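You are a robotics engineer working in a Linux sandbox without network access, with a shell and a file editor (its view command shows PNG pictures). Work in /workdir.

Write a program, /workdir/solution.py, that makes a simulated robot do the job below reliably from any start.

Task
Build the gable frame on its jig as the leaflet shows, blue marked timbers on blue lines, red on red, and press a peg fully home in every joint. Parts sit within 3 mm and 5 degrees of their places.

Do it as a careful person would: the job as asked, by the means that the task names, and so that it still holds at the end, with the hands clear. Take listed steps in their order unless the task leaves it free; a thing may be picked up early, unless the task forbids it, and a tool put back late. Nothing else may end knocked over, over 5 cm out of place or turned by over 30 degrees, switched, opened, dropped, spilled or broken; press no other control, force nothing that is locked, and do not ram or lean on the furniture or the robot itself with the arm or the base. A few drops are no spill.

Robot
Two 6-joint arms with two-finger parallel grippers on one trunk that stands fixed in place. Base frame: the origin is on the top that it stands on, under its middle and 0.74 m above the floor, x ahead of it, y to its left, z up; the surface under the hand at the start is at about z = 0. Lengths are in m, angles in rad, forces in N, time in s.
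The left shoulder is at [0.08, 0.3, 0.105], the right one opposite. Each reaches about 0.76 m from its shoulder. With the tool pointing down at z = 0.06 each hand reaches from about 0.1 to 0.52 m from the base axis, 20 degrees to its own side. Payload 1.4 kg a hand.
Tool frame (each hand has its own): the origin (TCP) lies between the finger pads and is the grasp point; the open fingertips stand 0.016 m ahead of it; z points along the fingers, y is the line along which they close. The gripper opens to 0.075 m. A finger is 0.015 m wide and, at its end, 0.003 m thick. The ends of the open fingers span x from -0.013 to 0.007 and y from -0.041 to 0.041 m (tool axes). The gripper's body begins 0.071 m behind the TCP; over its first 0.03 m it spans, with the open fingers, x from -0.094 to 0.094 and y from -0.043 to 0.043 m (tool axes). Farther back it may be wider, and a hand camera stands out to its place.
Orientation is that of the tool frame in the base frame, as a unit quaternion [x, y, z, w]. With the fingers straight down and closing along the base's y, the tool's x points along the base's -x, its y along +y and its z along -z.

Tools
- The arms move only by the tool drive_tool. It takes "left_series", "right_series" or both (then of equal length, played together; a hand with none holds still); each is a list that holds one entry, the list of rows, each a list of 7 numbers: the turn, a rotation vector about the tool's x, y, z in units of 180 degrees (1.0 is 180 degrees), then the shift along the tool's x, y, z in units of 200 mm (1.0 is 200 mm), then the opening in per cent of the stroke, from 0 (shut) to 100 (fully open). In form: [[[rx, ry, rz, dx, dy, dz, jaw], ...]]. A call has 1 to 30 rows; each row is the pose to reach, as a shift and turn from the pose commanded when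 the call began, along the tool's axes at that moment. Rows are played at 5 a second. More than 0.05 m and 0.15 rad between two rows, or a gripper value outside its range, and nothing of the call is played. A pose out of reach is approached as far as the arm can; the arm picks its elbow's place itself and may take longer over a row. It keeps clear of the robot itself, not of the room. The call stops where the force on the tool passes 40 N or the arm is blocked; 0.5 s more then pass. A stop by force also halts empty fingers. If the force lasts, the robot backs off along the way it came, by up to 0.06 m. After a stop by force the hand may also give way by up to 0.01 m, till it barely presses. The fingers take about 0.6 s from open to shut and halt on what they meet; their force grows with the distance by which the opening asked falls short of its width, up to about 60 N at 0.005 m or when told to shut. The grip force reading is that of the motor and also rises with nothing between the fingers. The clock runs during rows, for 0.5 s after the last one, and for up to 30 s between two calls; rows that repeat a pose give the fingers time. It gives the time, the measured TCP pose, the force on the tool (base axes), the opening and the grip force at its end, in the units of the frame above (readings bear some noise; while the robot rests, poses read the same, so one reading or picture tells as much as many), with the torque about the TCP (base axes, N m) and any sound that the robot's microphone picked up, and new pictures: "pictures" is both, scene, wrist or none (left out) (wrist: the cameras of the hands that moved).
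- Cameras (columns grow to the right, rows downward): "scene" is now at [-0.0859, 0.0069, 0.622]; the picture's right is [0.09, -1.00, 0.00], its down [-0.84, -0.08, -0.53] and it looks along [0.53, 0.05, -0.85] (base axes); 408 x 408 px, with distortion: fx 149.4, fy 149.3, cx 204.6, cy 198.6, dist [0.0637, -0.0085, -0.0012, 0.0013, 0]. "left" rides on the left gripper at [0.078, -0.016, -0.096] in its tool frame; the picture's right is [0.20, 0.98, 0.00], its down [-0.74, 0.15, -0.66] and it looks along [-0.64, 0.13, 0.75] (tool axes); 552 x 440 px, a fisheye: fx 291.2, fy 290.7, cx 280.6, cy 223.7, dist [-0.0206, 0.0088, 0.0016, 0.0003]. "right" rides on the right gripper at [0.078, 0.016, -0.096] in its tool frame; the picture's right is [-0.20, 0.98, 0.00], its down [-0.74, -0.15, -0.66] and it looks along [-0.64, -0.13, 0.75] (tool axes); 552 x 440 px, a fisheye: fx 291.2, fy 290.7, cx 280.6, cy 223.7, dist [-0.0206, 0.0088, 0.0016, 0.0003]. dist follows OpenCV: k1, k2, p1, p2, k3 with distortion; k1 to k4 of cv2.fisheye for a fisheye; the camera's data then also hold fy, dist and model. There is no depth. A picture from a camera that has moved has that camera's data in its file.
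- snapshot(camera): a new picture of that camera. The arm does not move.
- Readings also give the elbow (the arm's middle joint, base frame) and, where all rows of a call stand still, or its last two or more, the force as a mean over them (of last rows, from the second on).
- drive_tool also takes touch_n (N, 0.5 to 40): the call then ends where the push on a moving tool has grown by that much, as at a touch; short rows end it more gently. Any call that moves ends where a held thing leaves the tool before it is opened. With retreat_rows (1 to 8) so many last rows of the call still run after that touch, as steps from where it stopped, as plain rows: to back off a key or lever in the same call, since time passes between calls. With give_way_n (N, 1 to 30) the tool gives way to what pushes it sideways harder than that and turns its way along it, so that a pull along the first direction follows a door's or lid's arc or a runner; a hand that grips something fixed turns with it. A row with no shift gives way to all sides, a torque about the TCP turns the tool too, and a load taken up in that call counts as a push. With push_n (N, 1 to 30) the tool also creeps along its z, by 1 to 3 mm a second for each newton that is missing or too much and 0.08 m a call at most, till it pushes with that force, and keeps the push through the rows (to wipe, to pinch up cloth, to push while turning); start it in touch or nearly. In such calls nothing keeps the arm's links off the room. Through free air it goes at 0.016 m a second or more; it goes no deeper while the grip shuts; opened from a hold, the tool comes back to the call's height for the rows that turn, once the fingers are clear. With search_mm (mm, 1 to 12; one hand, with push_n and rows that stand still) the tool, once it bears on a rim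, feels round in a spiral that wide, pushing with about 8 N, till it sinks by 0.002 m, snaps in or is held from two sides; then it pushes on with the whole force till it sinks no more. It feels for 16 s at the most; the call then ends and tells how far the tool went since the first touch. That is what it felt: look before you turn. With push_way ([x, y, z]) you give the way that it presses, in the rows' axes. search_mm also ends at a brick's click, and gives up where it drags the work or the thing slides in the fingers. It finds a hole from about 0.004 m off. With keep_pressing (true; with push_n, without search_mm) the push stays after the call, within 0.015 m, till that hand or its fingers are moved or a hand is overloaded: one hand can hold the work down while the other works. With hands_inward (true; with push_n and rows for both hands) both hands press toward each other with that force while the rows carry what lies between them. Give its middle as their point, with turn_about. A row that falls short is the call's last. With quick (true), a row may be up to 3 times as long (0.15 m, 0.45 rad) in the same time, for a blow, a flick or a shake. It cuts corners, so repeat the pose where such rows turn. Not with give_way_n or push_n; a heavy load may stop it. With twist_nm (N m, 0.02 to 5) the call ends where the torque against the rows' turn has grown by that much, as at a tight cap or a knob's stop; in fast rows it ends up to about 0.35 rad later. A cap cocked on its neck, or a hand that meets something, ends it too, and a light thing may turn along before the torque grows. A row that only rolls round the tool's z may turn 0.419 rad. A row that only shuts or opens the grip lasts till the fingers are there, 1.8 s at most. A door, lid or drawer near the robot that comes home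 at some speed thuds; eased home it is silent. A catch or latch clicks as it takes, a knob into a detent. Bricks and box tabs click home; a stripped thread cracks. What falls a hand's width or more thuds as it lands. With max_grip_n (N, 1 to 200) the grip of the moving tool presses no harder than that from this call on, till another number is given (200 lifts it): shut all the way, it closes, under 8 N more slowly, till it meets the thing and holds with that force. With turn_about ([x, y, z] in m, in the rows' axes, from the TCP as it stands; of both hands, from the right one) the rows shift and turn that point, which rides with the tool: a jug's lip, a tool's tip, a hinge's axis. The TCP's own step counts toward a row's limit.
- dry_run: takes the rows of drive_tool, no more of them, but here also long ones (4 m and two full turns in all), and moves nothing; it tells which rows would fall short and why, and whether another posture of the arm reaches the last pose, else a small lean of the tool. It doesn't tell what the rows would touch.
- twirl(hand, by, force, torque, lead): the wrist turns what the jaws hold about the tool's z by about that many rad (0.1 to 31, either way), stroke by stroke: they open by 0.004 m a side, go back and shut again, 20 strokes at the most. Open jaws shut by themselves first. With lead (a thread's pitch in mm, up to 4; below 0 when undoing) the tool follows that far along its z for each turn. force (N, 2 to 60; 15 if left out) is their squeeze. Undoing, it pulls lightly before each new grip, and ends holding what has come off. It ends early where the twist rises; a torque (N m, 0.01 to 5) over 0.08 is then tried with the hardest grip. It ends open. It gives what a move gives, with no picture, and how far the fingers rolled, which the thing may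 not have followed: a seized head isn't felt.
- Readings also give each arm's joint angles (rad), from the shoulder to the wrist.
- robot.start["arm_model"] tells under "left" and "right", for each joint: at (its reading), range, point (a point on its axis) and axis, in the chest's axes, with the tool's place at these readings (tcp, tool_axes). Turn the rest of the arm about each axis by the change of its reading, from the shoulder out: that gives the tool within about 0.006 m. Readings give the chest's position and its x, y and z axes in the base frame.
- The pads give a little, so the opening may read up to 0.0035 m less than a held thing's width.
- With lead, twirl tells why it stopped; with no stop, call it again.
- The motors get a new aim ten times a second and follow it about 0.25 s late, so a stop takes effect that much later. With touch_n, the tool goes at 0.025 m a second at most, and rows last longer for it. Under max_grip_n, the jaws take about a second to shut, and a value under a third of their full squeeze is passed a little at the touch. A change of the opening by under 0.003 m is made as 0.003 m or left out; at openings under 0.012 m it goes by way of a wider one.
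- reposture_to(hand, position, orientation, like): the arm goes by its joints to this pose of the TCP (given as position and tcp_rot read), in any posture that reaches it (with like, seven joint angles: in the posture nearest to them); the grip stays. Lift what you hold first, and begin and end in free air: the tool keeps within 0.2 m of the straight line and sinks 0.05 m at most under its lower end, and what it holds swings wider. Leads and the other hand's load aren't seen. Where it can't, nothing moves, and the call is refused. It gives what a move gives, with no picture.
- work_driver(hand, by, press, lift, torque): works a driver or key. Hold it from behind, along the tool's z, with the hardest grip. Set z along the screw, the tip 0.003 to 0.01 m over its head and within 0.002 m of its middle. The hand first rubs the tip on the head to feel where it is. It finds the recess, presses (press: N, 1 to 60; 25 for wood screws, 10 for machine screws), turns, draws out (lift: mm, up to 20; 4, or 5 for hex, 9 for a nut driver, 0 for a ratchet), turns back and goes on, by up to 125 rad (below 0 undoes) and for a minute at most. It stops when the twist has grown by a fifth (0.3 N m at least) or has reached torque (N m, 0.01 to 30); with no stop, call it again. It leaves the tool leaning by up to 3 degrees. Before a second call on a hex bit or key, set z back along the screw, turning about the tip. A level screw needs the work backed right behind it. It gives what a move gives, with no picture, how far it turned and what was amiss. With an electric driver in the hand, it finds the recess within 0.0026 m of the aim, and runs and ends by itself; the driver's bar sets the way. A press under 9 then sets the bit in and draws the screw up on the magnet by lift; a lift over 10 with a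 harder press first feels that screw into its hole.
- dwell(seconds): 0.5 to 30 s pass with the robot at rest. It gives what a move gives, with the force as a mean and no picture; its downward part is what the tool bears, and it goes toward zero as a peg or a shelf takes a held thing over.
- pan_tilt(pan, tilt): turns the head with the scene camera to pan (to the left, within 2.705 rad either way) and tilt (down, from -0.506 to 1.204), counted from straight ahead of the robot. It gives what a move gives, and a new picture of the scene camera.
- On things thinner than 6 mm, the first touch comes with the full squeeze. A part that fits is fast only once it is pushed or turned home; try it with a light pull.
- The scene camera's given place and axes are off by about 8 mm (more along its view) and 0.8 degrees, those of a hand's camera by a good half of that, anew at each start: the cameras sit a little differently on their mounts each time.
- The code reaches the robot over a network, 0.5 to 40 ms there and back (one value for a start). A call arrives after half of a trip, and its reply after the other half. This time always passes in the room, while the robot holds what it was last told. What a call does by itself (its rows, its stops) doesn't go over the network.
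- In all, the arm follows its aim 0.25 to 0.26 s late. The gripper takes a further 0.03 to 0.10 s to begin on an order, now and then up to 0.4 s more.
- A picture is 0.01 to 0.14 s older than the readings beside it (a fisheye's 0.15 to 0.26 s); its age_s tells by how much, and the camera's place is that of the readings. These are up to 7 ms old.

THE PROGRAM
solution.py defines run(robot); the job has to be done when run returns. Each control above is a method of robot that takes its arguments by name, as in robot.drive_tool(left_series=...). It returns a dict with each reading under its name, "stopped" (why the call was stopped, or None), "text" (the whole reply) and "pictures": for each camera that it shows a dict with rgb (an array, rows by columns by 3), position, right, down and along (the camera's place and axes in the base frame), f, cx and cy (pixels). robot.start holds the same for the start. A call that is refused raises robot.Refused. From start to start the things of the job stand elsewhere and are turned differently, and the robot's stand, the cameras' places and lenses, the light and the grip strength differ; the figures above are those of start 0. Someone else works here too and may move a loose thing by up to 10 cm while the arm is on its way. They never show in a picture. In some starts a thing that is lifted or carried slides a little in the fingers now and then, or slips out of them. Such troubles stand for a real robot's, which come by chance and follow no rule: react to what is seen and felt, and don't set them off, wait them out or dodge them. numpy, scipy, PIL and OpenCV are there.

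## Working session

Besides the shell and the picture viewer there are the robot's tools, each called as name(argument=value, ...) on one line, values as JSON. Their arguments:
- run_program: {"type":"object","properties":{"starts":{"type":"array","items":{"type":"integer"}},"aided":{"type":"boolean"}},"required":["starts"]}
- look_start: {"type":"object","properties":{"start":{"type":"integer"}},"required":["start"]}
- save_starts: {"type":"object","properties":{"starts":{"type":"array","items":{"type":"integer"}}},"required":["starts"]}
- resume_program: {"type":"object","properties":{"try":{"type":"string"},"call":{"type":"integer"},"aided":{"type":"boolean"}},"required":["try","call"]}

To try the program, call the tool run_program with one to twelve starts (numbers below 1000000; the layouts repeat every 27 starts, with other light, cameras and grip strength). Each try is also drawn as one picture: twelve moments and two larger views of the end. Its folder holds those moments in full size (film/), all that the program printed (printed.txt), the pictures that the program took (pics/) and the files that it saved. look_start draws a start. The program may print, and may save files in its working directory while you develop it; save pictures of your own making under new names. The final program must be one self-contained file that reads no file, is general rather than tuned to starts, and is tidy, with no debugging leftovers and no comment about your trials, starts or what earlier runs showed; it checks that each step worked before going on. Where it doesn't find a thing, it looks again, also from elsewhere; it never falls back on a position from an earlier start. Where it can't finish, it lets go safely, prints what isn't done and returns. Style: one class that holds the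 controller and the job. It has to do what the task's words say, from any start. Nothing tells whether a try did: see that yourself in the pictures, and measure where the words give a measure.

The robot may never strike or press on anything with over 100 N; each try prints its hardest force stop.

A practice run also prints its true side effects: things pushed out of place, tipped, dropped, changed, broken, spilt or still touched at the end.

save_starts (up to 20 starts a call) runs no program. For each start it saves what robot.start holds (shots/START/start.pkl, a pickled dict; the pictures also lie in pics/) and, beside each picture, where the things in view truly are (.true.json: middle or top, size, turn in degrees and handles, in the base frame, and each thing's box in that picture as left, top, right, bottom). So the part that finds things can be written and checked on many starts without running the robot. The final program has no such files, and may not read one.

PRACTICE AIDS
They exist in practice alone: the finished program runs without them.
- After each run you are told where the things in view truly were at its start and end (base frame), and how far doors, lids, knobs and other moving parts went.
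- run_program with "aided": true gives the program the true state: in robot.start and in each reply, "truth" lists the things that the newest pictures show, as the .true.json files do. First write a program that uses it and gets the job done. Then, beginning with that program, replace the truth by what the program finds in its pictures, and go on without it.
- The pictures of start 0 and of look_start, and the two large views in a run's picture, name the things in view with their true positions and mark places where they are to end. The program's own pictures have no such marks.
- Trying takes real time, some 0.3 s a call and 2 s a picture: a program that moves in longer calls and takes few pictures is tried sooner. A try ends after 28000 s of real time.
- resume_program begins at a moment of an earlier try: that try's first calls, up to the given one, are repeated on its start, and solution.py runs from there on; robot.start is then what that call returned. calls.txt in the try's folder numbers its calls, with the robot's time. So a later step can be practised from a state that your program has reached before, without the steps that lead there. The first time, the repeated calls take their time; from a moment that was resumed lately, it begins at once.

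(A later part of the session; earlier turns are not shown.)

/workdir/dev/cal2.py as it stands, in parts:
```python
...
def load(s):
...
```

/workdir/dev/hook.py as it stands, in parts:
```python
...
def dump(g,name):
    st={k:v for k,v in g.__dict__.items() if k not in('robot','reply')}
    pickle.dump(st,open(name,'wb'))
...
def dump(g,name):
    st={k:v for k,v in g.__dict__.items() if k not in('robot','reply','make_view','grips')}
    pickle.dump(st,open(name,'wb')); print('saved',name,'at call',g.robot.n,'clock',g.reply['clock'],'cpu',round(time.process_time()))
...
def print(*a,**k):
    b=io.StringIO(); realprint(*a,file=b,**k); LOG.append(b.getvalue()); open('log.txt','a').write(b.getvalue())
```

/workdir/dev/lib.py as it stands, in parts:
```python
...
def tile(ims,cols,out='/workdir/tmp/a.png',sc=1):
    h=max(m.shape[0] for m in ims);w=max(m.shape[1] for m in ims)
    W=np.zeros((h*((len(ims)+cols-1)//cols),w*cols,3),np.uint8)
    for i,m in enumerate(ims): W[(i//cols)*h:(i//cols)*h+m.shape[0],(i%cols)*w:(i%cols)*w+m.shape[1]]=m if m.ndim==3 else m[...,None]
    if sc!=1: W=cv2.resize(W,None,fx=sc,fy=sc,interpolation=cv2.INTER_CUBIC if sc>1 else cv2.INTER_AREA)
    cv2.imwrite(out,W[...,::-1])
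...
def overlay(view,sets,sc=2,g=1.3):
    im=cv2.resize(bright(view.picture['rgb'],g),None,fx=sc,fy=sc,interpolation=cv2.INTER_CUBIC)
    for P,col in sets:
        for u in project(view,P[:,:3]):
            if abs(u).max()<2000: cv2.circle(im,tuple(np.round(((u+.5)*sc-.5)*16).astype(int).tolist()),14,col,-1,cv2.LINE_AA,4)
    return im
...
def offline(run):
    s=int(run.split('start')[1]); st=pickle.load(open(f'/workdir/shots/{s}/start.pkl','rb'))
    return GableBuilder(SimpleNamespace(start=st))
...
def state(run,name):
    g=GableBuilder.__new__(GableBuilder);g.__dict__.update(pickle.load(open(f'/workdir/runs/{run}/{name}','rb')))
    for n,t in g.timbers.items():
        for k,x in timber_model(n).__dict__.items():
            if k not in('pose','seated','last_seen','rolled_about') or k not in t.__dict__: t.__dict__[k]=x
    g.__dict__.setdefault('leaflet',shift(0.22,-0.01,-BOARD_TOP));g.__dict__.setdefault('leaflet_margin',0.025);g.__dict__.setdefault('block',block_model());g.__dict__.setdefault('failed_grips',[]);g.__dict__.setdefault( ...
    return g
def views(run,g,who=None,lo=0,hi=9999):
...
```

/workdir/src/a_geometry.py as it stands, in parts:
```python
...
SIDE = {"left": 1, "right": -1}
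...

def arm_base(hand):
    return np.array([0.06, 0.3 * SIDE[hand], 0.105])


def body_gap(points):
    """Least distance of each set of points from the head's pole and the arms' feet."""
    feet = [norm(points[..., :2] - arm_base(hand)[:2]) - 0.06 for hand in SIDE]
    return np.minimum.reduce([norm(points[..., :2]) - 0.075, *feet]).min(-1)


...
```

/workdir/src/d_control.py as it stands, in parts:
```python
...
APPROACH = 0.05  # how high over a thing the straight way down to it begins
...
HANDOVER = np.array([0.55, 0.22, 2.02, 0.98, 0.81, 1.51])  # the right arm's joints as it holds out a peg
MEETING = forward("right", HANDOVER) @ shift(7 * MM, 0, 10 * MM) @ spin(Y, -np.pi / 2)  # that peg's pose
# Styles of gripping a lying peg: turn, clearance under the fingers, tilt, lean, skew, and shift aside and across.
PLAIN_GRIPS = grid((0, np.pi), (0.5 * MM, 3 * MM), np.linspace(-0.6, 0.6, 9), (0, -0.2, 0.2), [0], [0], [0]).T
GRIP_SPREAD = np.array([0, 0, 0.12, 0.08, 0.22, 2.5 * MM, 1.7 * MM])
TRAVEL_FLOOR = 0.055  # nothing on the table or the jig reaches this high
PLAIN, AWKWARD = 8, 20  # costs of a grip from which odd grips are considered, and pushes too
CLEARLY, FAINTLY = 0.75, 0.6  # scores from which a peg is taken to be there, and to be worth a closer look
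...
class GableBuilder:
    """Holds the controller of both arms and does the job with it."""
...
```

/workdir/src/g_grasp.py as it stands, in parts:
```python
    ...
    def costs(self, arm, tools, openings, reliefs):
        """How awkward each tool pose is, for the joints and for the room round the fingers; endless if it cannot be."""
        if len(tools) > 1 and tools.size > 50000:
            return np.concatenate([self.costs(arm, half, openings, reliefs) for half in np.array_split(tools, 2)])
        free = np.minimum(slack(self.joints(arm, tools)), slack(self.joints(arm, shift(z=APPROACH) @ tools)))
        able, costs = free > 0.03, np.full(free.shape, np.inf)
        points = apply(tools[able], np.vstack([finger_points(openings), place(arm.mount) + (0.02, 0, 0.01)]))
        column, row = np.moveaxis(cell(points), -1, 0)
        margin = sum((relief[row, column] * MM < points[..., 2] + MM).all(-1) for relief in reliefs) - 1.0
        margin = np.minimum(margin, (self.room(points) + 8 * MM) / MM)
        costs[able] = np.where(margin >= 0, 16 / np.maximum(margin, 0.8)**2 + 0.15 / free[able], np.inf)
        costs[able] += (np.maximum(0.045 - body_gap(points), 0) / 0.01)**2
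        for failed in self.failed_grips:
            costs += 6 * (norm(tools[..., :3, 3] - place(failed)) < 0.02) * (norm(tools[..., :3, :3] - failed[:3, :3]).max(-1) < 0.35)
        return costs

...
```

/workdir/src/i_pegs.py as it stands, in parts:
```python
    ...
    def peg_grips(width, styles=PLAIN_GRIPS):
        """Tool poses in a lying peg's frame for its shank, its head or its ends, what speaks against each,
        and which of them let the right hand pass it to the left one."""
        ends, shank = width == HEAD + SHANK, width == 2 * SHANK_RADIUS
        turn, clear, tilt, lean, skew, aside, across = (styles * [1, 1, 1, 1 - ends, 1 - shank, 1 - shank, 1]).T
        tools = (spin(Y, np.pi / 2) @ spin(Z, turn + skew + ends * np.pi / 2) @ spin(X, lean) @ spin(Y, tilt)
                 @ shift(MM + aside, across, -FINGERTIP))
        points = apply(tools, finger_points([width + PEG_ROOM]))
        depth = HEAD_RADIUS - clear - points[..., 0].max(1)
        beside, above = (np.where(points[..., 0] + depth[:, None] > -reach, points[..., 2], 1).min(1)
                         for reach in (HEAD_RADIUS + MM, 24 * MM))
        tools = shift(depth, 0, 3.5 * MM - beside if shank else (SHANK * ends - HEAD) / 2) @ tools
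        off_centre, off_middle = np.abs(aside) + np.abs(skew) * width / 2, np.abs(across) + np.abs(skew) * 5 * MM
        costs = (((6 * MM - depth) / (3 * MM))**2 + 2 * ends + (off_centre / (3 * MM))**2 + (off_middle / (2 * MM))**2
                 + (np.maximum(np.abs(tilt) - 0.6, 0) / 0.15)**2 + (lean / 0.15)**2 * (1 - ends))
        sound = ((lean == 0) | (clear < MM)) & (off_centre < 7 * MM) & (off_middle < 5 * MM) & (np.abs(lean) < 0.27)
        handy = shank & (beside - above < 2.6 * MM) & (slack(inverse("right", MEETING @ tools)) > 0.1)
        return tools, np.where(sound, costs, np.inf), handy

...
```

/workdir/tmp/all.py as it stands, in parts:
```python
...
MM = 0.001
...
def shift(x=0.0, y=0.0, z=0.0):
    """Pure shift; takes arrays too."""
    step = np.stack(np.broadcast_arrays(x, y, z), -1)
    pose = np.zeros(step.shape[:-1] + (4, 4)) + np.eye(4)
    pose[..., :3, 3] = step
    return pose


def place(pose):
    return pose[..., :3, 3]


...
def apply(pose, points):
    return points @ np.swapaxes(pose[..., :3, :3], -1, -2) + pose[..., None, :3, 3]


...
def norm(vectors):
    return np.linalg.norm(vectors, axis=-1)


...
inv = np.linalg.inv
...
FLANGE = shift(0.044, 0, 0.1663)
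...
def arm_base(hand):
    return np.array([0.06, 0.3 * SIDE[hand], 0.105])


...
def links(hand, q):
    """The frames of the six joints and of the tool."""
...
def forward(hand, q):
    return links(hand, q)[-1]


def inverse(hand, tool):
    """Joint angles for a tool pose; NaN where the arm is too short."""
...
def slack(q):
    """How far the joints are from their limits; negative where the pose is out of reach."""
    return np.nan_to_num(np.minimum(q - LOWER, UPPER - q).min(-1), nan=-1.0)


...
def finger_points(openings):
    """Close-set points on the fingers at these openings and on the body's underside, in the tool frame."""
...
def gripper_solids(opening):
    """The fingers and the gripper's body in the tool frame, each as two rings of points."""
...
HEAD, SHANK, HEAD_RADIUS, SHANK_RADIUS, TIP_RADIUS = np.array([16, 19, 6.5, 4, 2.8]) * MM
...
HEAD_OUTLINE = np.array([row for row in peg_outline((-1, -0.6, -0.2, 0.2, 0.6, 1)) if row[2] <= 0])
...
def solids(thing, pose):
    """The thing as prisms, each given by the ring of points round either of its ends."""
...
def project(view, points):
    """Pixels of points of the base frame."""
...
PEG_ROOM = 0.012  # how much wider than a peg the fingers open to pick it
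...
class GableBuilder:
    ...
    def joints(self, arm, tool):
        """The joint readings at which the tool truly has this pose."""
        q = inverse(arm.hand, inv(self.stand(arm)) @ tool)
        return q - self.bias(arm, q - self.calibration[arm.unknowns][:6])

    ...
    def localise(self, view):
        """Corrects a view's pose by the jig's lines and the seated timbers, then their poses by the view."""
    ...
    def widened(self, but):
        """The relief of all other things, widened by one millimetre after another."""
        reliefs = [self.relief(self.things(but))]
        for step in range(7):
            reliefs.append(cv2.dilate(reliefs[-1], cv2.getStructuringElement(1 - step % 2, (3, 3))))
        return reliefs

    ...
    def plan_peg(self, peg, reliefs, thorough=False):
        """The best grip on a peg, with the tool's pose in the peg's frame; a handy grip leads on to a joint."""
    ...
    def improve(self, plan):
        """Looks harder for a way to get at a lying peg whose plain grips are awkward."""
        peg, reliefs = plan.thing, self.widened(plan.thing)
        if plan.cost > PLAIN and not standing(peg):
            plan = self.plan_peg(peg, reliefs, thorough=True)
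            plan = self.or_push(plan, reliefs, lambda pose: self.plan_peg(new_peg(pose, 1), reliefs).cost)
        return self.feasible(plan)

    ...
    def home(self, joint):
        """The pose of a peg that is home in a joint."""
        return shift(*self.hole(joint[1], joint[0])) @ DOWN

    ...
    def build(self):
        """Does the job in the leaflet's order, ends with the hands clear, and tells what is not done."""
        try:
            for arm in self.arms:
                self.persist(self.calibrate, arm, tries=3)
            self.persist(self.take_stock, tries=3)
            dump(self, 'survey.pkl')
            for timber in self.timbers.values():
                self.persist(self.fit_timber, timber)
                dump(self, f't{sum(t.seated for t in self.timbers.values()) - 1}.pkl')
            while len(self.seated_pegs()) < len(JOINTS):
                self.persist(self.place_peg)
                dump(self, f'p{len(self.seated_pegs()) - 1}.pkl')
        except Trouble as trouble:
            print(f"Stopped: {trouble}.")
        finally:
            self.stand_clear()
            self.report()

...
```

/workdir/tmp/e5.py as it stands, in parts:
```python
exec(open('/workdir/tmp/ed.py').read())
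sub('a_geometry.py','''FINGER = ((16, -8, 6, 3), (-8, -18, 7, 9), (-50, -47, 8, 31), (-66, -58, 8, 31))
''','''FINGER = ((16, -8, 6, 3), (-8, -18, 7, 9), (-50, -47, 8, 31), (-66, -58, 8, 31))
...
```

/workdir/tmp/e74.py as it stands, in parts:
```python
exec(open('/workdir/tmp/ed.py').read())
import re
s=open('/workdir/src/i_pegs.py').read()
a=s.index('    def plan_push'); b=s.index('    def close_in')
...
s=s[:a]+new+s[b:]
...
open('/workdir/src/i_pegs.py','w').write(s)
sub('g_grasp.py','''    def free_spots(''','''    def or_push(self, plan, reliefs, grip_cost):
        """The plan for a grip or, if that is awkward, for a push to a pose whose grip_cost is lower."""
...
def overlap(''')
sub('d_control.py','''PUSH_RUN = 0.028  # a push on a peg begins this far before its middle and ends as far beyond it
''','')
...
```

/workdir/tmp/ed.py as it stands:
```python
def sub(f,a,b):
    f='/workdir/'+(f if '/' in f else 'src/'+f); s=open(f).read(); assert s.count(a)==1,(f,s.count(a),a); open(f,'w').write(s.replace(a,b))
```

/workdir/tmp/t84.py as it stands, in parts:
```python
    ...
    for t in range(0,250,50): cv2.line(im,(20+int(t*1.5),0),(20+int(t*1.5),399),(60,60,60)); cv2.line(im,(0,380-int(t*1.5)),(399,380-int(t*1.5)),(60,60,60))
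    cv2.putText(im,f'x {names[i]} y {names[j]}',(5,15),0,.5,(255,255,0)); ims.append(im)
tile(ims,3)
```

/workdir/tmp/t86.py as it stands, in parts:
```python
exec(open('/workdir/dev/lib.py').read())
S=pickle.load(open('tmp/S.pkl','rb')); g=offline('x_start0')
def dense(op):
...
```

View /workdir/tmp/a.png

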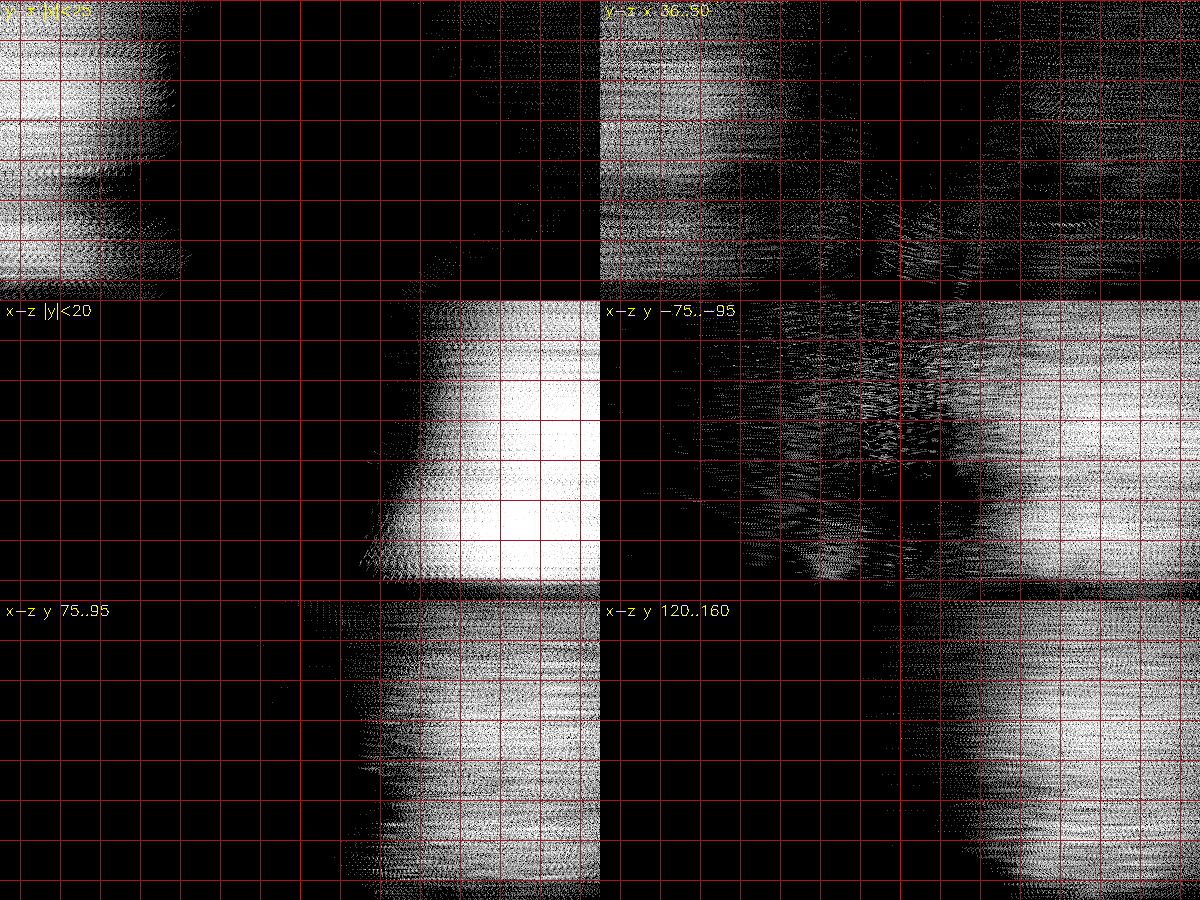

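```bash
cd /workdir; cat > tmp/t87.py <<'E'
exec(open('/workdir/dev/lib.py').read())
S=pickle.load(open('tmp/S.pkl','rb')); g=offline('x_start0')
hit=np.array([s[3] for s in S]); F=[]
def plate(p):
    d=np.abs(p-(0,0,0.048))-(0.036,0.1,0.01); return (norm(np.maximum(d,0))+np.minimum(d.max(-1),0)).min()
def cyl(p):
    d=np.c_[norm(p[:,:2])-0.04,0.04-p[:,2]]; return (norm(np.maximum(d,0))+np.minimum(d.max(-1),0)).min()
for h,q,op,_ in S:
    a=g.left if h=='left' else g.right; T=forward(h,q); b=arm_base(h)*(1,1,0)
    sol=gripper_solids(op); dn=lambda s:np.vstack([s[:len(s)//2]+(s[len(s)//2:]-s[:len(s)//2])*t for t in np.linspace(0,1,4)])
    body=apply(T,dn(sol[0]))-b; fing=apply(T,np.vstack([dn(s) for s in sol[1:]]))-b; cam=apply(T,place(a.mount)[None])-b
    hull=apply(T,g.hull(a,op))-b; fp=apply(T,np.vstack([finger_points([op]),place(a.mount)+(0.02,0,0.01)]))-b
    F.append([f(p) for p in (fing,body,cam,hull,fp) for f in (plate,cyl)])
F=np.array(F); pickle.dump(F,open('tmp/F2.pkl','wb'))
names=[a+'_'+b for a in 'fing body cam hull fp'.split() for b in ('plate','cyl')]
for i,n in enumerate(names): print(n,'free pct .1,1,5:',np.percentile(F[hit==0,i],[.1,1,5]),' hit pct 5,25,50',np.percentile(F[hit==1,i],[5,25,50]))
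for cols in ((6,7),(8,9)):
  for t in ((.01,.03),(.015,.04),(.02,.045),(.02,.05),(.025,.05),(.025,.055),(.03,.06)):
    m=(F[:,cols]-t).min(1); print(cols,t,'hits covered',(m[hit==1]<0).mean().round(3),(m[hit==2]<0).mean().round(3),'free excluded',(m[hit==0]<0).mean().round(3),'worst',np.percentile(m[hit==1],[99,100]))
ims=[]
for i,j in ((0,3),(0,5),(2,3),(6,7),(8,9),(3,5)):
    im=np.zeros((400,400,3),np.uint8)
    for k,col in ((0,(90,90,255)),(1,(255,60,60)),(2,(255,255,0))):
        u=np.clip(F[hit==k,i]*3000+50,0,398).astype(int); v=np.clip(350-F[hit==k,j]*3000,0,398).astype(int); im[v,u]=col
        if k: im[v+1,u]=col; im[v,u+1]=col
    for t in range(0,120,20): cv2.line(im,(50+3*t,0),(50+3*t,399),(60,60,60)); cv2.line(im,(0,350-3*t),(399,350-3*t),(60,60,60))
    cv2.putText(im,f'x {names[i]} y {names[j]}',(5,15),0,.5,(255,255,0)); ims.append(im)
tile(ims,3)
E
python3 tmp/t87.py
```

```text
fing_plate free pct .1,1,5: [-0.006  0.     0.009]  hit pct 5,25,50 [-0.002  0.01   0.024]
fing_cyl free pct .1,1,5: [0.008 0.015 0.027]  hit pct 5,25,50 [0.01  0.026 0.042]
body_plate free pct .1,1,5: [0.012 0.021 0.032]  hit pct 5,25,50 [0.018 0.036 0.052]
body_cyl free pct .1,1,5: [0.005 0.018 0.031]  hit pct 5,25,50 [0.015 0.032 0.044]
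cam_plate free pct .1,1,5: [0.016 0.041 0.058]  hit pct 5,25,50 [0.054 0.077 0.101]
cam_cyl free pct .1,1,5: [0.007 0.016 0.031]  hit pct 5,25,50 [0.024 0.042 0.072]
hull_plate free pct .1,1,5: [-0.005  0.002  0.011]  hit pct 5,25,50 [0.001 0.012 0.024]
hull_cyl free pct .1,1,5: [-0.006  0.003  0.015]  hit pct 5,25,50 [0.005 0.019 0.028]
fp_plate free pct .1,1,5: [-0.006 -0.     0.009]  hit pct 5,25,50 [-0.002  0.01   0.023]
fp_cyl free pct .1,1,5: [-0.011  0.002  0.017]  hit pct 5,25,50 [0.007 0.02  0.028]
(6, 7) (0.01, 0.03) hits covered 0.664 0.205 free excluded 0.222 worst [0.022 0.029]
(6, 7) (0.015, 0.04) hits covered 0.868 0.503 free excluded 0.392 worst [0.014 0.024]
(6, 7) (0.02, 0.045) hits covered 0.933 0.755 free excluded 0.494 worst [0.009 0.019]
(6, 7) (0.02, 0.05) hits covered 0.951 0.755 free excluded 0.584 worst [0.008 0.016]
(6, 7) (0.025, 0.05) hits covered 0.973 0.887 free excluded 0.6 worst [0.004 0.014]
(6, 7) (0.025, 0.055) hits covered 0.985 0.887 free excluded 0.691 worst [0.003 0.011]
(6, 7) (0.03, 0.06) hits covered 0.995 0.954 free excluded 0.792 worst [-0.002  0.006]
(8, 9) (0.01, 0.03) hits covered 0.673 0.305 free excluded 0.215 worst [0.019 0.026]
(8, 9) (0.015, 0.04) hits covered 0.913 0.623 free excluded 0.385 worst [0.013 0.021]
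(8, 9) (0.02, 0.045) hits covered 0.959 0.854 free excluded 0.492 worst [0.008 0.016]
(8, 9) (0.02, 0.05) hits covered 0.969 0.854 free excluded 0.582 worst [0.007 0.016]
(8, 9) (0.025, 0.05) hits covered 0.984 0.934 free excluded 0.6 worst [0.003 0.011]
(8, 9) (0.025, 0.055) hits covered 0.988 0.934 free excluded 0.689 worst [0.002 0.011]
(8, 9) (0.03, 0.06) hits covered 0.997 0.993 free excluded 0.791 worst [-0.003  0.006]
```

View /workdir/tmp/a.png

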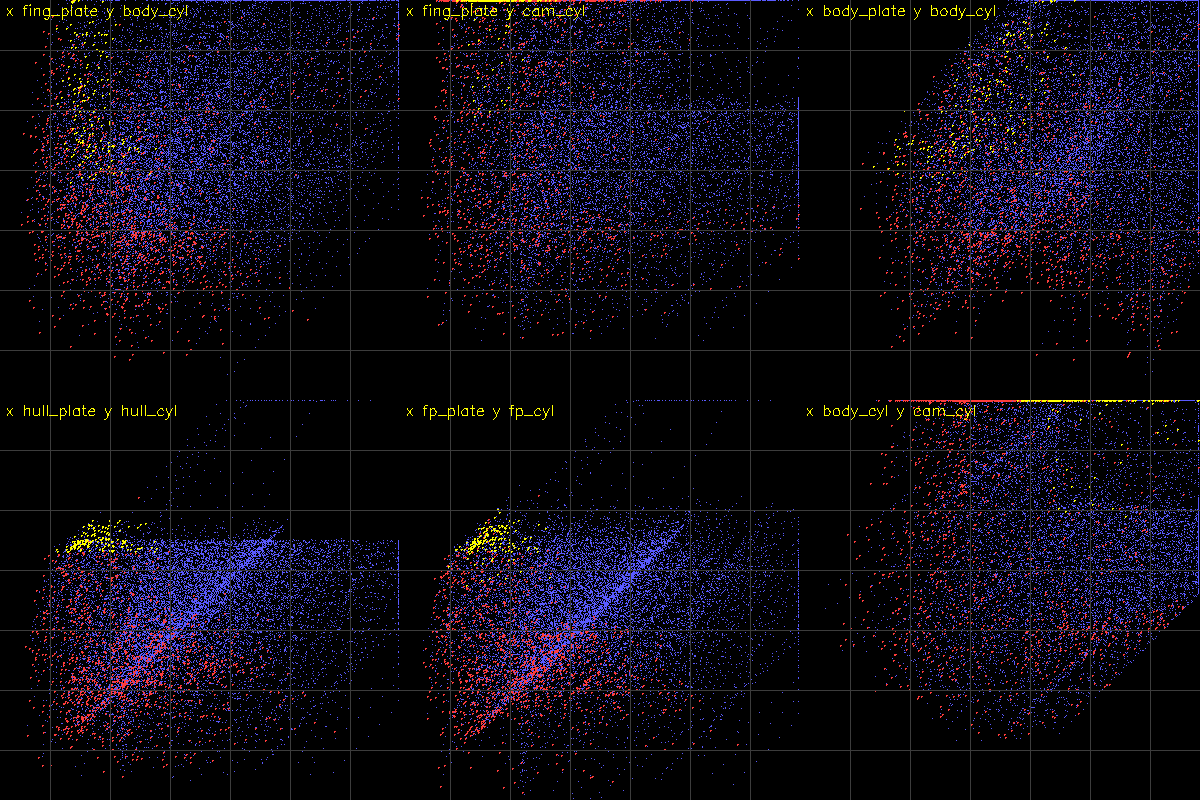

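```bash
cd /workdir; python3 - <<'E'
exec(open('tmp/ed.py').read())
sub('a_geometry.py','''    """Least distance of each set of points from the head's pole and the arms' feet."""
    feet = [norm(points[..., :2] - arm_base(hand)[:2]) - 0.06 for hand in SIDE]
    return np.minimum.reduce([norm(points[..., :2]) - 0.075, *feet]).min(-1)''','''    """Least distance of each set of points from the head's pole, the arms' feet and the plates under those."""
    off_plate = np.abs(np.abs(points) - (*arm_base("left")[:2], 0.048))
    gaps = [norm(points[..., :2]) - 0.075, norm(off_plate[..., :2]) - 0.06, norm(np.maximum(off_plate - FOOT_PLATE, 0))]
    return np.minimum.reduce(gaps).min(-1)''')
sub('a_geometry.py','''

def arm_base(hand):''','''FOOT_PLATE = np.array([0.036, 0.1, 0.01])  # half the size of the plate that an arm stands on


def arm_base(hand):''')
E
cat > tmp/t88.py <<'E'
exec(open('/workdir/dev/lib.py').read())
s=state('040_start1','survey.pkl'); print([np.round(place(p.pose)*1e3)[:2].tolist() for p in s.pegs])
g=state('040_start1','p9.pkl'); g.robot=SimpleNamespace(n=0); g.failed_grips=[]
peg=[p for p in g.pegs if not p.seated][0]; print(peg.pose)
def rep(p):
    T=peg.pose@p.tool; op=[p.width+PEG_ROOM] if p.way is None else [0]
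    pts=np.vstack([finger_points(op),place(p.arm.mount)+(0.02,0,0.01)])
    Tn=forward(p.arm.hand,g.joints(p.arm,T))
    print(round(p.cost,1),p.arm.hand,p.width,p.handy,'z',T[:3,2],'gap',body_gap(apply(T,pts)).round(3),'nominal',body_gap(apply(Tn,pts)).round(3),place(Tn)-place(T),p.way)
for k in range(4):
    p=g.improve(g.plan_peg(peg,g.widened(peg))); rep(p); g.failed_grips+=[peg.pose@p.tool]
E
python3 tmp/t88.py
```

```text
[[635.0, -196.0], [593.0, -191.0], [136.0, -264.0], [562.0, -337.0], [99.0, -202.0], [647.0, -317.0], [410.0, -377.0], [319.0, -267.0], [370.0, -271.0], [544.0, -183.0], [224.0, -128.0]]
[[ 0.    -0.213  0.977  0.115]
 [ 0.     0.977  0.213 -0.354]
 [-1.     0.     0.     0.007]
 [ 0.     0.     0.     1.   ]]
16.5 right 0.008 True z [-0.329  0.071 -0.941] gap 0.01 nominal 0.007 [ 0.018 -0.002 -0.003] None
20.0 right 0.008 True z [-0.601 -0.09  -0.794] gap 0.006 nominal 0.005 [ 0.014  0.003 -0.009] None
22.6 right 0.008 True z [-0.33   0.074 -0.941] gap 0.01 nominal 0.008 [ 0.018 -0.002 -0.003] None
26.1 right 0.008 True z [-0.606 -0.082 -0.791] gap 0.008 nominal 0.006 [ 0.014  0.002 -0.009] None
```

```bash
cd /workdir; cat > tmp/t89.py <<'E'
exec(open('/workdir/dev/lib.py').read())
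import re
D=sum((pickle.load(open(f'runs/041_start{s}/dry.pkl','rb')) for s in range(3)),[]); g=offline('x_start0')
def gap(h,q,op,R=0.06):
    a=g.left if h=='left' else g.right
    return body_gap(apply(forward(h,q),np.vstack([finger_points([op]),place(a.mount)+(0.02,0,0.01)])))
R=[]
for h,rows,op,text in D:
    m=re.search(r"\(row (\d+): the arm would meet",text); k=int(m.group(1))-1 if m else 99
    if not m and 'every' not in text: continue
    G=gap(h,rows[8:],op); R+=[(x,i+8>=k,op) for i,x in enumerate(G)]
R=np.array(R)
for lo in np.arange(-0.01,0.045,0.005):
    m=(R[:,0]>=lo)&(R[:,0]<lo+.005); print(round(lo,3),m.sum(),R[m,1].mean().round(3),[R[m&(R[:,2]==o),1].mean().round(2) for o in (0,.02,.06)])
for f in sorted(glob.glob('runs/040_start1/trouble*.pkl'))[:30]:
    s=state('040_start1',f.split('/')[-1]); a=s.right; print(f[-8:-4],gap('right',a.q,a.opening).round(3),gap('right',a.aim,a.opening).round(3),end=' | ')
E
python3 tmp/t89.py
```

```text
-0.01 1834 0.841 [np.float64(0.87), np.float64(0.86), np.float64(0.8)]
-0.005 1932 0.766 [np.float64(0.8), np.float64(0.8), np.float64(0.7)]
0.0 4729 0.776 [np.float64(0.76), np.float64(0.82), np.float64(0.75)]
0.005 2155 0.455 [np.float64(0.53), np.float64(0.56), np.float64(0.3)]
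0.01 2037 0.317 [np.float64(0.45), np.float64(0.42), np.float64(0.1)]
0.015 1851 0.182 [np.float64(0.28), np.float64(0.24), np.float64(0.03)]
0.02 1710 0.066 [np.float64(0.12), np.float64(0.07), np.float64(0.01)]
0.025 1640 0.029 [np.float64(0.07), np.float64(0.01), np.float64(0.0)]
0.03 1548 0.006 [np.float64(0.02), np.float64(0.0), np.float64(0.0)]
0.035 1456 0.001 [np.float64(0.0), np.float64(0.0), np.float64(0.0)]
0.04 1180 0.0 [np.float64(0.0), np.float64(0.0), np.float64(0.0)]
1024 0.002 0.0 | 1029 0.001 0.0 | 1034 0.002 0.0 | 1039 0.001 0.0 | 1044 0.003 0.002 | 1064 0.002 0.0 | 1087 0.003 0.001 | e463 0.448 0.448 | e568 0.106 0.109 | e669 0.053 0.051 | e863 0.004 0.001 | e874 0.002 0.004 | e884 0.005 0.002 | e945 0.01 0.0 | e950 0.004 0.0 | e954 0.005 0.002 | e958 0.004 0.006 | e962 0.004 0.0 | e969 0.007 0.0 | e980 -0.01 0.001 | e989 0.009 0.0 | e994 0.0 0.003 | e998 0.0 -0.01 | 
```

```bash
cd /workdir; cat > tmp/t90.py <<'E'
exec(open('/workdir/dev/lib.py').read())
for r in sorted(glob.glob('runs/040_start*')):
    g=state(r[5:],'survey.pkl'); print(r[5:],g.calibration[:3],*[(g.calibration[a.unknowns][18:]*1e3).round(0) for a in g.arms],(g.calibration[g.right.unknowns][:6]*1e3).round(0))
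E
python3 tmp/t90.py
```

```text
040_start1 [ 0.35   0.077 -0.005] [ -3. -13.  -1.  -1.   2.  -2.] [ -5. -23.   0.   2.  -2.  -4.] [  2.  17.   7.  78. -10. -32.]
040_start10 [ 0.373  0.08  -0.002] [ -3. -15.  -1.  -1.  -1.   1.] [  1. -16.   0.   1.   1.  -1.] [  6.   1.  10. -21. -20.  -8.]
040_start12 [0.363 0.085 0.015] [ -1. -20.   0.   2.  -0.  -3.] [ -1. -24.   1.  -2.   0.  -1.] [ 14.   4.  10. -18.   5.  -3.]
040_start4 [0.359 0.078 0.002] [ -0. -14.  -0.   1.  -0.  -2.] [ -0. -18.   1.  -1.   0.  -3.] [ 10.  12.  -2.  34. -25. -43.]
040_start5 [ 0.369  0.024 -0.028] [  1. -18.  -1.  -6.   4.  -1.] [ -6. -15.  -2.   6.  -4.  -2.] [-30.   5.   8.  53.  23.  69.]
040_start7 [0.378 0.081 0.006] [ 0. -8.  1.  2. -0. -1.] [ 0. -7.  1. -3.  0. -0.] [  9. -10.   7. -67. -10.  -4.]
040_start8 [0.364 0.085 0.014] [ -2. -17.   1.   4.   1.  -2.] [ -0. -10.   1.  -4.  -1.  -1.] [ 15. -10.  11. -26.   7.  24.]
040_start9 [ 0.379  0.073 -0.03 ] [  7. -17.  -2.  -7.  -2.  -0.] [ -6. -20.  -2.   6.   2.  -2.] [-30.   7.   5.  30.   3.   4.]
```

```bash
cd /workdir; python3 - <<'E'
exec(open('tmp/ed.py').read())
sub('g_grasp.py','''        free = np.minimum(slack(self.joints(arm, tools)), slack(self.joints(arm, shift(z=APPROACH) @ tools)))
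        able, costs = free > 0.03, np.full(free.shape, np.inf)
        points = apply(tools[able], np.vstack([finger_points(openings), place(arm.mount) + (0.02, 0, 0.01)]))
''','''        q, hull = self.joints(arm, tools), np.vstack([finger_points(openings), place(arm.mount) + (0.02, 0, 0.01)])
        free = np.minimum(slack(q), slack(self.joints(arm, shift(z=APPROACH) @ tools)))
        able = (free > 0.03) & (place(tools @ inv(FLANGE))[..., 2] > WRIST_FLOOR)
        points, costs = apply(tools[able], hull), np.full(free.shape, np.inf)
''')
sub('g_grasp.py','''        costs[able] += (np.maximum(0.045 - body_gap(points), 0) / 0.01)**2
''','''        able &= (costs < np.inf) & (body_gap(tools[..., None, :3, 3]) < 0.17)
        costs[able] += (np.maximum(0.035 - body_gap(apply(forward(arm.hand, q[able]), hull)), 0) / (5 * MM))**2
''')
sub('d_control.py','''PLAIN, AWKWARD''','''WRIST_FLOOR = 0.115  # how low the wrist may go over the table and the frame
PLAIN, AWKWARD''')
sub('i_pegs.py','''        handy = shank & (beside - above < 2.6 * MM) & (slack(inverse("right", MEETING @ tools)) > 0.1)
''','''        q = np.nan_to_num(inverse("right", MEETING @ tools))
        handy = shank & (beside - above < 2.6 * MM) & (slack(q) > 0.1) & (np.abs(q[:, 4]) < HANDOVER_BEND)
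''')
sub('d_control.py','''MEETING =''','''HANDOVER_BEND = 1.17  # bent farther than this, its wrist would hang over the frame and come near its singular pose
MEETING =''')
E
python3 tmp/t88.py; cat > tmp/t91.py <<'E'
exec(open('/workdir/dev/lib.py').read())
rng=np.random.default_rng(0)
st=np.repeat(PLAIN_GRIPS,60,0); st=st+GRIP_SPREAD*rng.normal(size=st.shape)*1.5
tools,costs,handy=GableBuilder.peg_grips(2*SHANK_RADIUS,st); m=handy&(costs<30)
q=inverse('right',MEETING@tools[m]); L=links('right',q)
print(m.sum(),np.percentile(place(L[4])[:,2],[0,1,10,50]),q.min(0),q.max(0))
E
python3 tmp/t91.py
```

```text
[[635.0, -196.0], [593.0, -191.0], [136.0, -264.0], [562.0, -337.0], [99.0, -202.0], [647.0, -317.0], [410.0, -377.0], [319.0, -267.0], [370.0, -271.0], [544.0, -183.0], [224.0, -128.0]]
[[ 0.    -0.213  0.977  0.115]
 [ 0.     0.977  0.213 -0.354]
 [-1.     0.     0.     0.007]
 [ 0.     0.     0.     1.   ]]
12.7 right 0.008 True z [-0.299  0.197 -0.934] gap 0.01 nominal 0.024 [ 0.017 -0.005 -0.003] None
18.6 right 0.008 True z [-0.302  0.198 -0.933] gap 0.01 nominal 0.024 [ 0.017 -0.005 -0.003] None
24.0 right 0.008 False z [-0.599  0.04  -0.8  ] gap 0.01 nominal 0.021 [ 0.014  0.001 -0.009] None
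24.8 right 0.008 True z [-0.295  0.197 -0.935] gap 0.01 nominal 0.023 [ 0.017 -0.005 -0.003] None
671 [0.103 0.114 0.13  0.18 ] [ 0.452 -0.138  1.679  0.303  0.073 -1.88 ] [0.886 0.642 2.417 1.43  1.17  1.794]
```

```bash
cd /workdir; for s in 5 8 7; do echo "== $s"; grep -B5 "missed the peg" runs/040_start$s/log.txt | grep -v saved | cut -c1-130 | head -32; done
```

```text
== 5
     711 [ 0.1 -0.2 -1.1]
  clearance 4.623604782114731
  checked 714 9 0.43 0.92 [-0.1 -0.1 -0.4]
peg 714 -14.9 left 0.013 True [518.424  22.012  39.   ] [0.523 0.    0.853] None
  checked 716 5 0.24 0.99 [-0.  -0.  -0.5]
TROUBLE the fingers missed the peg 722
peg 724 -14.4 right 0.013 True [518.811  22.681  39.   ] [ 0.523 -0.     0.853] None
  checked 727 19 0.9 0.85 [ 0.1 -0.1 -1.8]
TROUBLE the fingers missed the peg 733
peg 735 -14.3 left 0.013 True [518.867  22.566  30.167] [0.523 0.    0.853] None
  checked 738 7 0.33 0.98 [-0.  -0.   5.1]
TROUBLE the fingers missed the peg 744
peg 746 -13.9 left 0.013 True [518.775  22.72   39.   ] [0.523 0.    0.853] None
  checked 748 0 0.0 1.0 [-0. -0.  8.]
TROUBLE the fingers missed the peg 754
== 8
     748 [-0.1  0.1 -2.6]
  clearance 9.365017985687484
  checked 751 11 0.52 0.98 [-0.  -0.1 -0.5]
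peg 751 -16.7 left 0.013 True [512.715  88.578  39.   ] [0.389 0.    0.921] None
  checked 753 10 0.48 0.97 [-0.  -0.1 -0.7]
TROUBLE the fingers missed the peg 759
peg 761 -16.4 left 0.013 True [512.656  88.631  39.   ] [0.389 0.    0.921] None
  checked 763 10 0.48 0.95 [ 0.  -0.1 -1.1]
TROUBLE the fingers missed the peg 769
peg 771 -16.1 left 0.013 True [512.791  88.571  39.   ] [ 0.389 -0.     0.921] None
  checked 773 8 0.38 1.0 [-0.1 -0.1 -0.1]
TROUBLE the fingers missed the peg 779
== 7
     362 [ 0.2 -0.5  0.2]
  clearance 3.9881165375696868
  checked 365 6 0.29 0.99 [-0.  -0.1  1.2]
peg 365 -16.7 left 0.013 True [449.36    5.956  39.   ] [0.389 0.    0.921] None
  checked 367 6 0.29 0.99 [-0.1 -0.1  1.2]
TROUBLE the fingers missed the peg 373
peg 375 -16.6 right 0.013 True [449.353   5.955  39.   ] [0.389 0.    0.921] None
  checked 378 7 0.33 0.95 [ 0.1 -0.1 -1.1]
TROUBLE the fingers missed the peg 384
peg 386 -16.3 left 0.013 True [449.881   5.954  39.001] [0.389 0.    0.921] None
  checked 389 17 0.81 0.9 [-0.  -0.1 -0.1]
TROUBLE the fingers missed the peg 395
peg 397 -16.2 left 0.013 True [450.059   5.11   31.851] [ 0.389 -0.     0.921] None
  checked 399 16 0.76 0.96 [0.  0.  0.9]
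TROUBLE the fingers missed the peg 405
```

```bash
cd /workdir; sed -n '/^def fit_peg/,/^def [a-z]/p;/^def fit_edges/,/^def [a-z]/p;/^def peg_score/,/^def [a-z]/p;/^def oak_map/,/^def [a-z]/p;/^def peg_edges/,/^def [a-z]/p' src/c_vision.py; grep -n "OUTLINE\|^HEAD\|^TIP" src/b_parts.py src/c_vision.py; grep -n "^def " src/c_vision.py src/b_parts.py | cut -d: -f3 | tr '\n' ';'
```

```text
def oak_map(rgb, board_tint):
    """How much each pixel looks like a peg, from 0 to 1: redder than table and timbers, yellower than the jig."""
    redder, yellower = np.moveaxis(tints(blur(rgb.astype(np.float32), 0.8)) - np.float32(board_tint), -1, 0)
    return np.clip(np.minimum((redder - 0.38 * yellower + 0.115) / 0.13, (yellower - 0.3 * redder) / 0.1), 0, 1)


def colours(view, pixels):
def fit_edges(view, edges, free, pivot, cov, radii=(8, 4, 2.5, 2.5)):
    """Moves a set of edge points onto their edges in the picture, within a prior covariance.

    Gives the motion, its covariance, and the number and the share of the visible points that fit."""
    twist, prior = np.zeros(6), inv(cov)
    fit = SimpleNamespace(motion=np.eye(4), cov=cov, count=0, share=0.0)
    for radius in radii:
        pixels = project(view, apply(fit.motion, edges[:, :3]))
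        seen = edges[sample(free, pixels) > 0]
        if len(seen) < 6:
            return SimpleNamespace(motion=np.eye(4), cov=cov, count=0, share=0.0)
        found, normal, contrast = find_edges(view, moved(fit.motion, seen), radius)
        for _ in range(4):
            points = apply(fit.motion, seen[:, :3])
            nudged = project(view, points + np.vstack([np.zeros(3), 1e-5 * np.eye(3)])[:, None])
            miss, *rest = ((found - nudged) * normal).sum(-1)
            slope = (miss - rest).T / 1e-5
            rows = np.c_[np.cross(points - pivot - twist[3:], slope), slope]
            weight = np.clip(contrast / 0.08 - 0.5, 0, 1) / (1 + (miss / (radius / 5))**2)
            fit.cov = inv(rows.T @ (rows * weight[:, None]) + prior)
            twist = twist + fit.cov @ (rows.T @ (weight * miss) - prior @ twist)
            fit.motion = motion(twist, pivot)
        fit.count = int(((contrast > 0.06) & (np.abs(miss) < 1.0)).sum())
        fit.share = fit.count / len(seen)
    return fit


def search_lines(view, lines, cov, rng):
def fit_peg(view, pose, cov, outline=PEG_OUTLINE):
    """Fits a peg's outline to the picture, from starts all over the range that the covariance allows."""
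    sizes, axes = np.linalg.eigh(cov[3:, 3:])
    reaches = np.round(2.2 * np.sqrt(sizes) / (2 * MM))
    fits = []
    for start in 2 * MM * grid(*(np.arange(-reach, reach + 1) for reach in reaches)).T @ axes.T:
        fit = fit_edges(view, silhouette(view, shift(*start) @ pose, outline), view.free, place(pose), cov, (4, 2.5, 2.5))
        fit.pose = fit.motion @ shift(*start) @ pose
        step = place(fit.pose) - place(pose)
        fit.evidence = fit.count * (3 - 2 / max(fit.share, 0.01)) - 0.3 * step @ inv(cov[3:, 3:]) @ step
        fits.append(fit)
    return max(fits, key=lambda fit: fit.evidence)


def peg_score(view, poses, outline=PEG_OUTLINE, relief=None):
def peg_score(view, poses, outline=PEG_OUTLINE, relief=None):
    """How clearly the picture shows oak within a peg's outline and none round it, from -1 to 1.

    What the relief hides counts for a little."""
    edges = silhouette(view, poses, outline)
    inward = 1.3 * MM * unit(np.cross(place(view.pose) - edges[..., :3], edges[..., 3:6]))
    pixels = project(view, np.stack([edges[..., :3] + inward, edges[..., :3] - inward]))
    inner, outer = sample(view.oak, pixels)
    shown, marks = sample(view.free, pixels).all(0), np.tanh((inner - outer) / 0.4)
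    if relief is not None:
        points = edges[..., :3] + np.multiply.outer((7 * MM, 20 * MM), unit(place(view.pose) - edges[..., :3]))
        marks = np.where((height(relief, points) > points[..., 2]).any(0), np.maximum(marks, 0.4), marks)
    return (marks * shown).sum(-1) / np.maximum(shown.sum(-1), 0.5 * shown.shape[-1])


def peg_spots(view):
src/b_parts.py:10:HEAD, SHANK, HEAD_RADIUS, SHANK_RADIUS, TIP_RADIUS = np.array([16, 19, 6.5, 4, 2.8]) * MM
src/b_parts.py:11:TIP, PEG_BALANCE = np.array([0, 0, SHANK]), 2.6 * MM  # a peg's weight lies this far within its head
src/b_parts.py:133:PEG_OUTLINE, PEG_STATIONS = peg_outline((-1, 1)), np.linspace(-HEAD, SHANK - 2 * MM, 12)
src/b_parts.py:134:HEAD_OUTLINE = np.array([row for row in peg_outline((-1, -0.6, -0.2, 0.2, 0.6, 1)) if row[2] <= 0])
src/b_parts.py:135:SHANK_OUTLINE = PEG_OUTLINE[PEG_OUTLINE[:, 2] > 0]
src/c_vision.py:331:def silhouette(view, poses, outline=PEG_OUTLINE):
src/c_vision.py:341:def fit_peg(view, pose, cov, outline=PEG_OUTLINE):
src/c_vision.py:355:def peg_score(view, poses, outline=PEG_OUTLINE, relief=None):
def camera_pose(picture);def project(view, points);def unproject(view, pixels, z);def sample(image, pixels);def blur(image, sigma);def channels(rgb);def tints(rgb);def oak_map(rgb, board_tint);def colours(view, pixels);def visible(view, points);def steepness(eye, points);def line_maps(rgb);def hide(view, free, prisms, margin=3);def find_edges(view, edges, radius);def fit_edges(view, edges, free, pivot, cov, radii=(8, 4, 2.5, 2.5));def search_lines(view, lines, cov, rng);def top_view(view, image, bounds, z, step);def spot_jig(picture);def summits(score, least, most, apart=9);def below(view, image, z);def find_keys(view);def key_places(views, kind, z);def exposed(view, thing, pose);def fit_thing(view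, thing, pose, cov, pivot=None, **options);def guess_poses(views, thing, ground);def outline_score(view, edges, poses);def well_marked(view, thing, pose);def pale_map(rgb);def bar_spot(view, length);def search_bar(views, length, spot, rng);def silhouette(view, poses, outline=PEG_OUTLINE);def fit_peg(view, pose, cov, outline=PEG_OUTLINE);def peg_score(view, poses, outline=PEG_OUTLINE, relief=None);def peg_spots(view);def search_peg(views, spot, relief, rng);def trace(corners, z, channel, skip=());def rim(centre, count=16);def moved(pose, edges);def strip(start, end);def flat_thing(name, outline, height, faces, holes, colour=WHITE, mark=None);def block_model();def timber_model(name);def jig_lines(timbers);def peg_outline(shoulder);def new_peg(pose, score);def standing(peg);def spine(pose);def keel(thing);def overlap(pose, other);def resting(relief, x, y, yaw);def on_table(points);def cell(points);def height(relief, points);def solids(thing, pose);
```

```bash
cd /workdir; cat > tmp/t92.py <<'E'
exec(open('/workdir/dev/lib.py').read())
ims=[]
for run,st,ns in (('040_start5','trouble722.pkl',(714,716,727,738)),('040_start8','trouble759.pkl',(751,753)),('040_start7','trouble373.pkl',(365,378,389,391,392,399))):
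    g=state(run,st); g.robot=SimpleNamespace(n=0)
    peg=[p for p in g.pegs if p.joint and not p.seated][0]
    for n in ns:
        v=views(run,g,None,n,n)
        if not v: print('no',n); continue
        v=v[0]; g.localise(v); home=g.home(peg.joint)
        c=project(v,place(home)[None]+(0,0,.008))[0].round().astype(int); sc=5; R=30
        e=peg_edges(v,home,HEAD_OUTLINE) if 'peg_edges' in globals() else apply(home,np.vstack(solids(peg,np.eye(4))[:1]))
        im=overlay(v,[(e,(0,255,0))],sc,1.1); im=np.pad(im,((R*sc,R*sc),(R*sc,R*sc),(0,0)))[c[1]*sc:(c[1]+2*R)*sc,c[0]*sc:(c[0]+2*R)*sc].copy()
        cv2.putText(im,f'{run[9:]}:{n}',(3,14),0,.5,(255,0,0)); ims.append(im)
tile(ims,4)
E
python3 tmp/t92.py
```

```text
no 392
```

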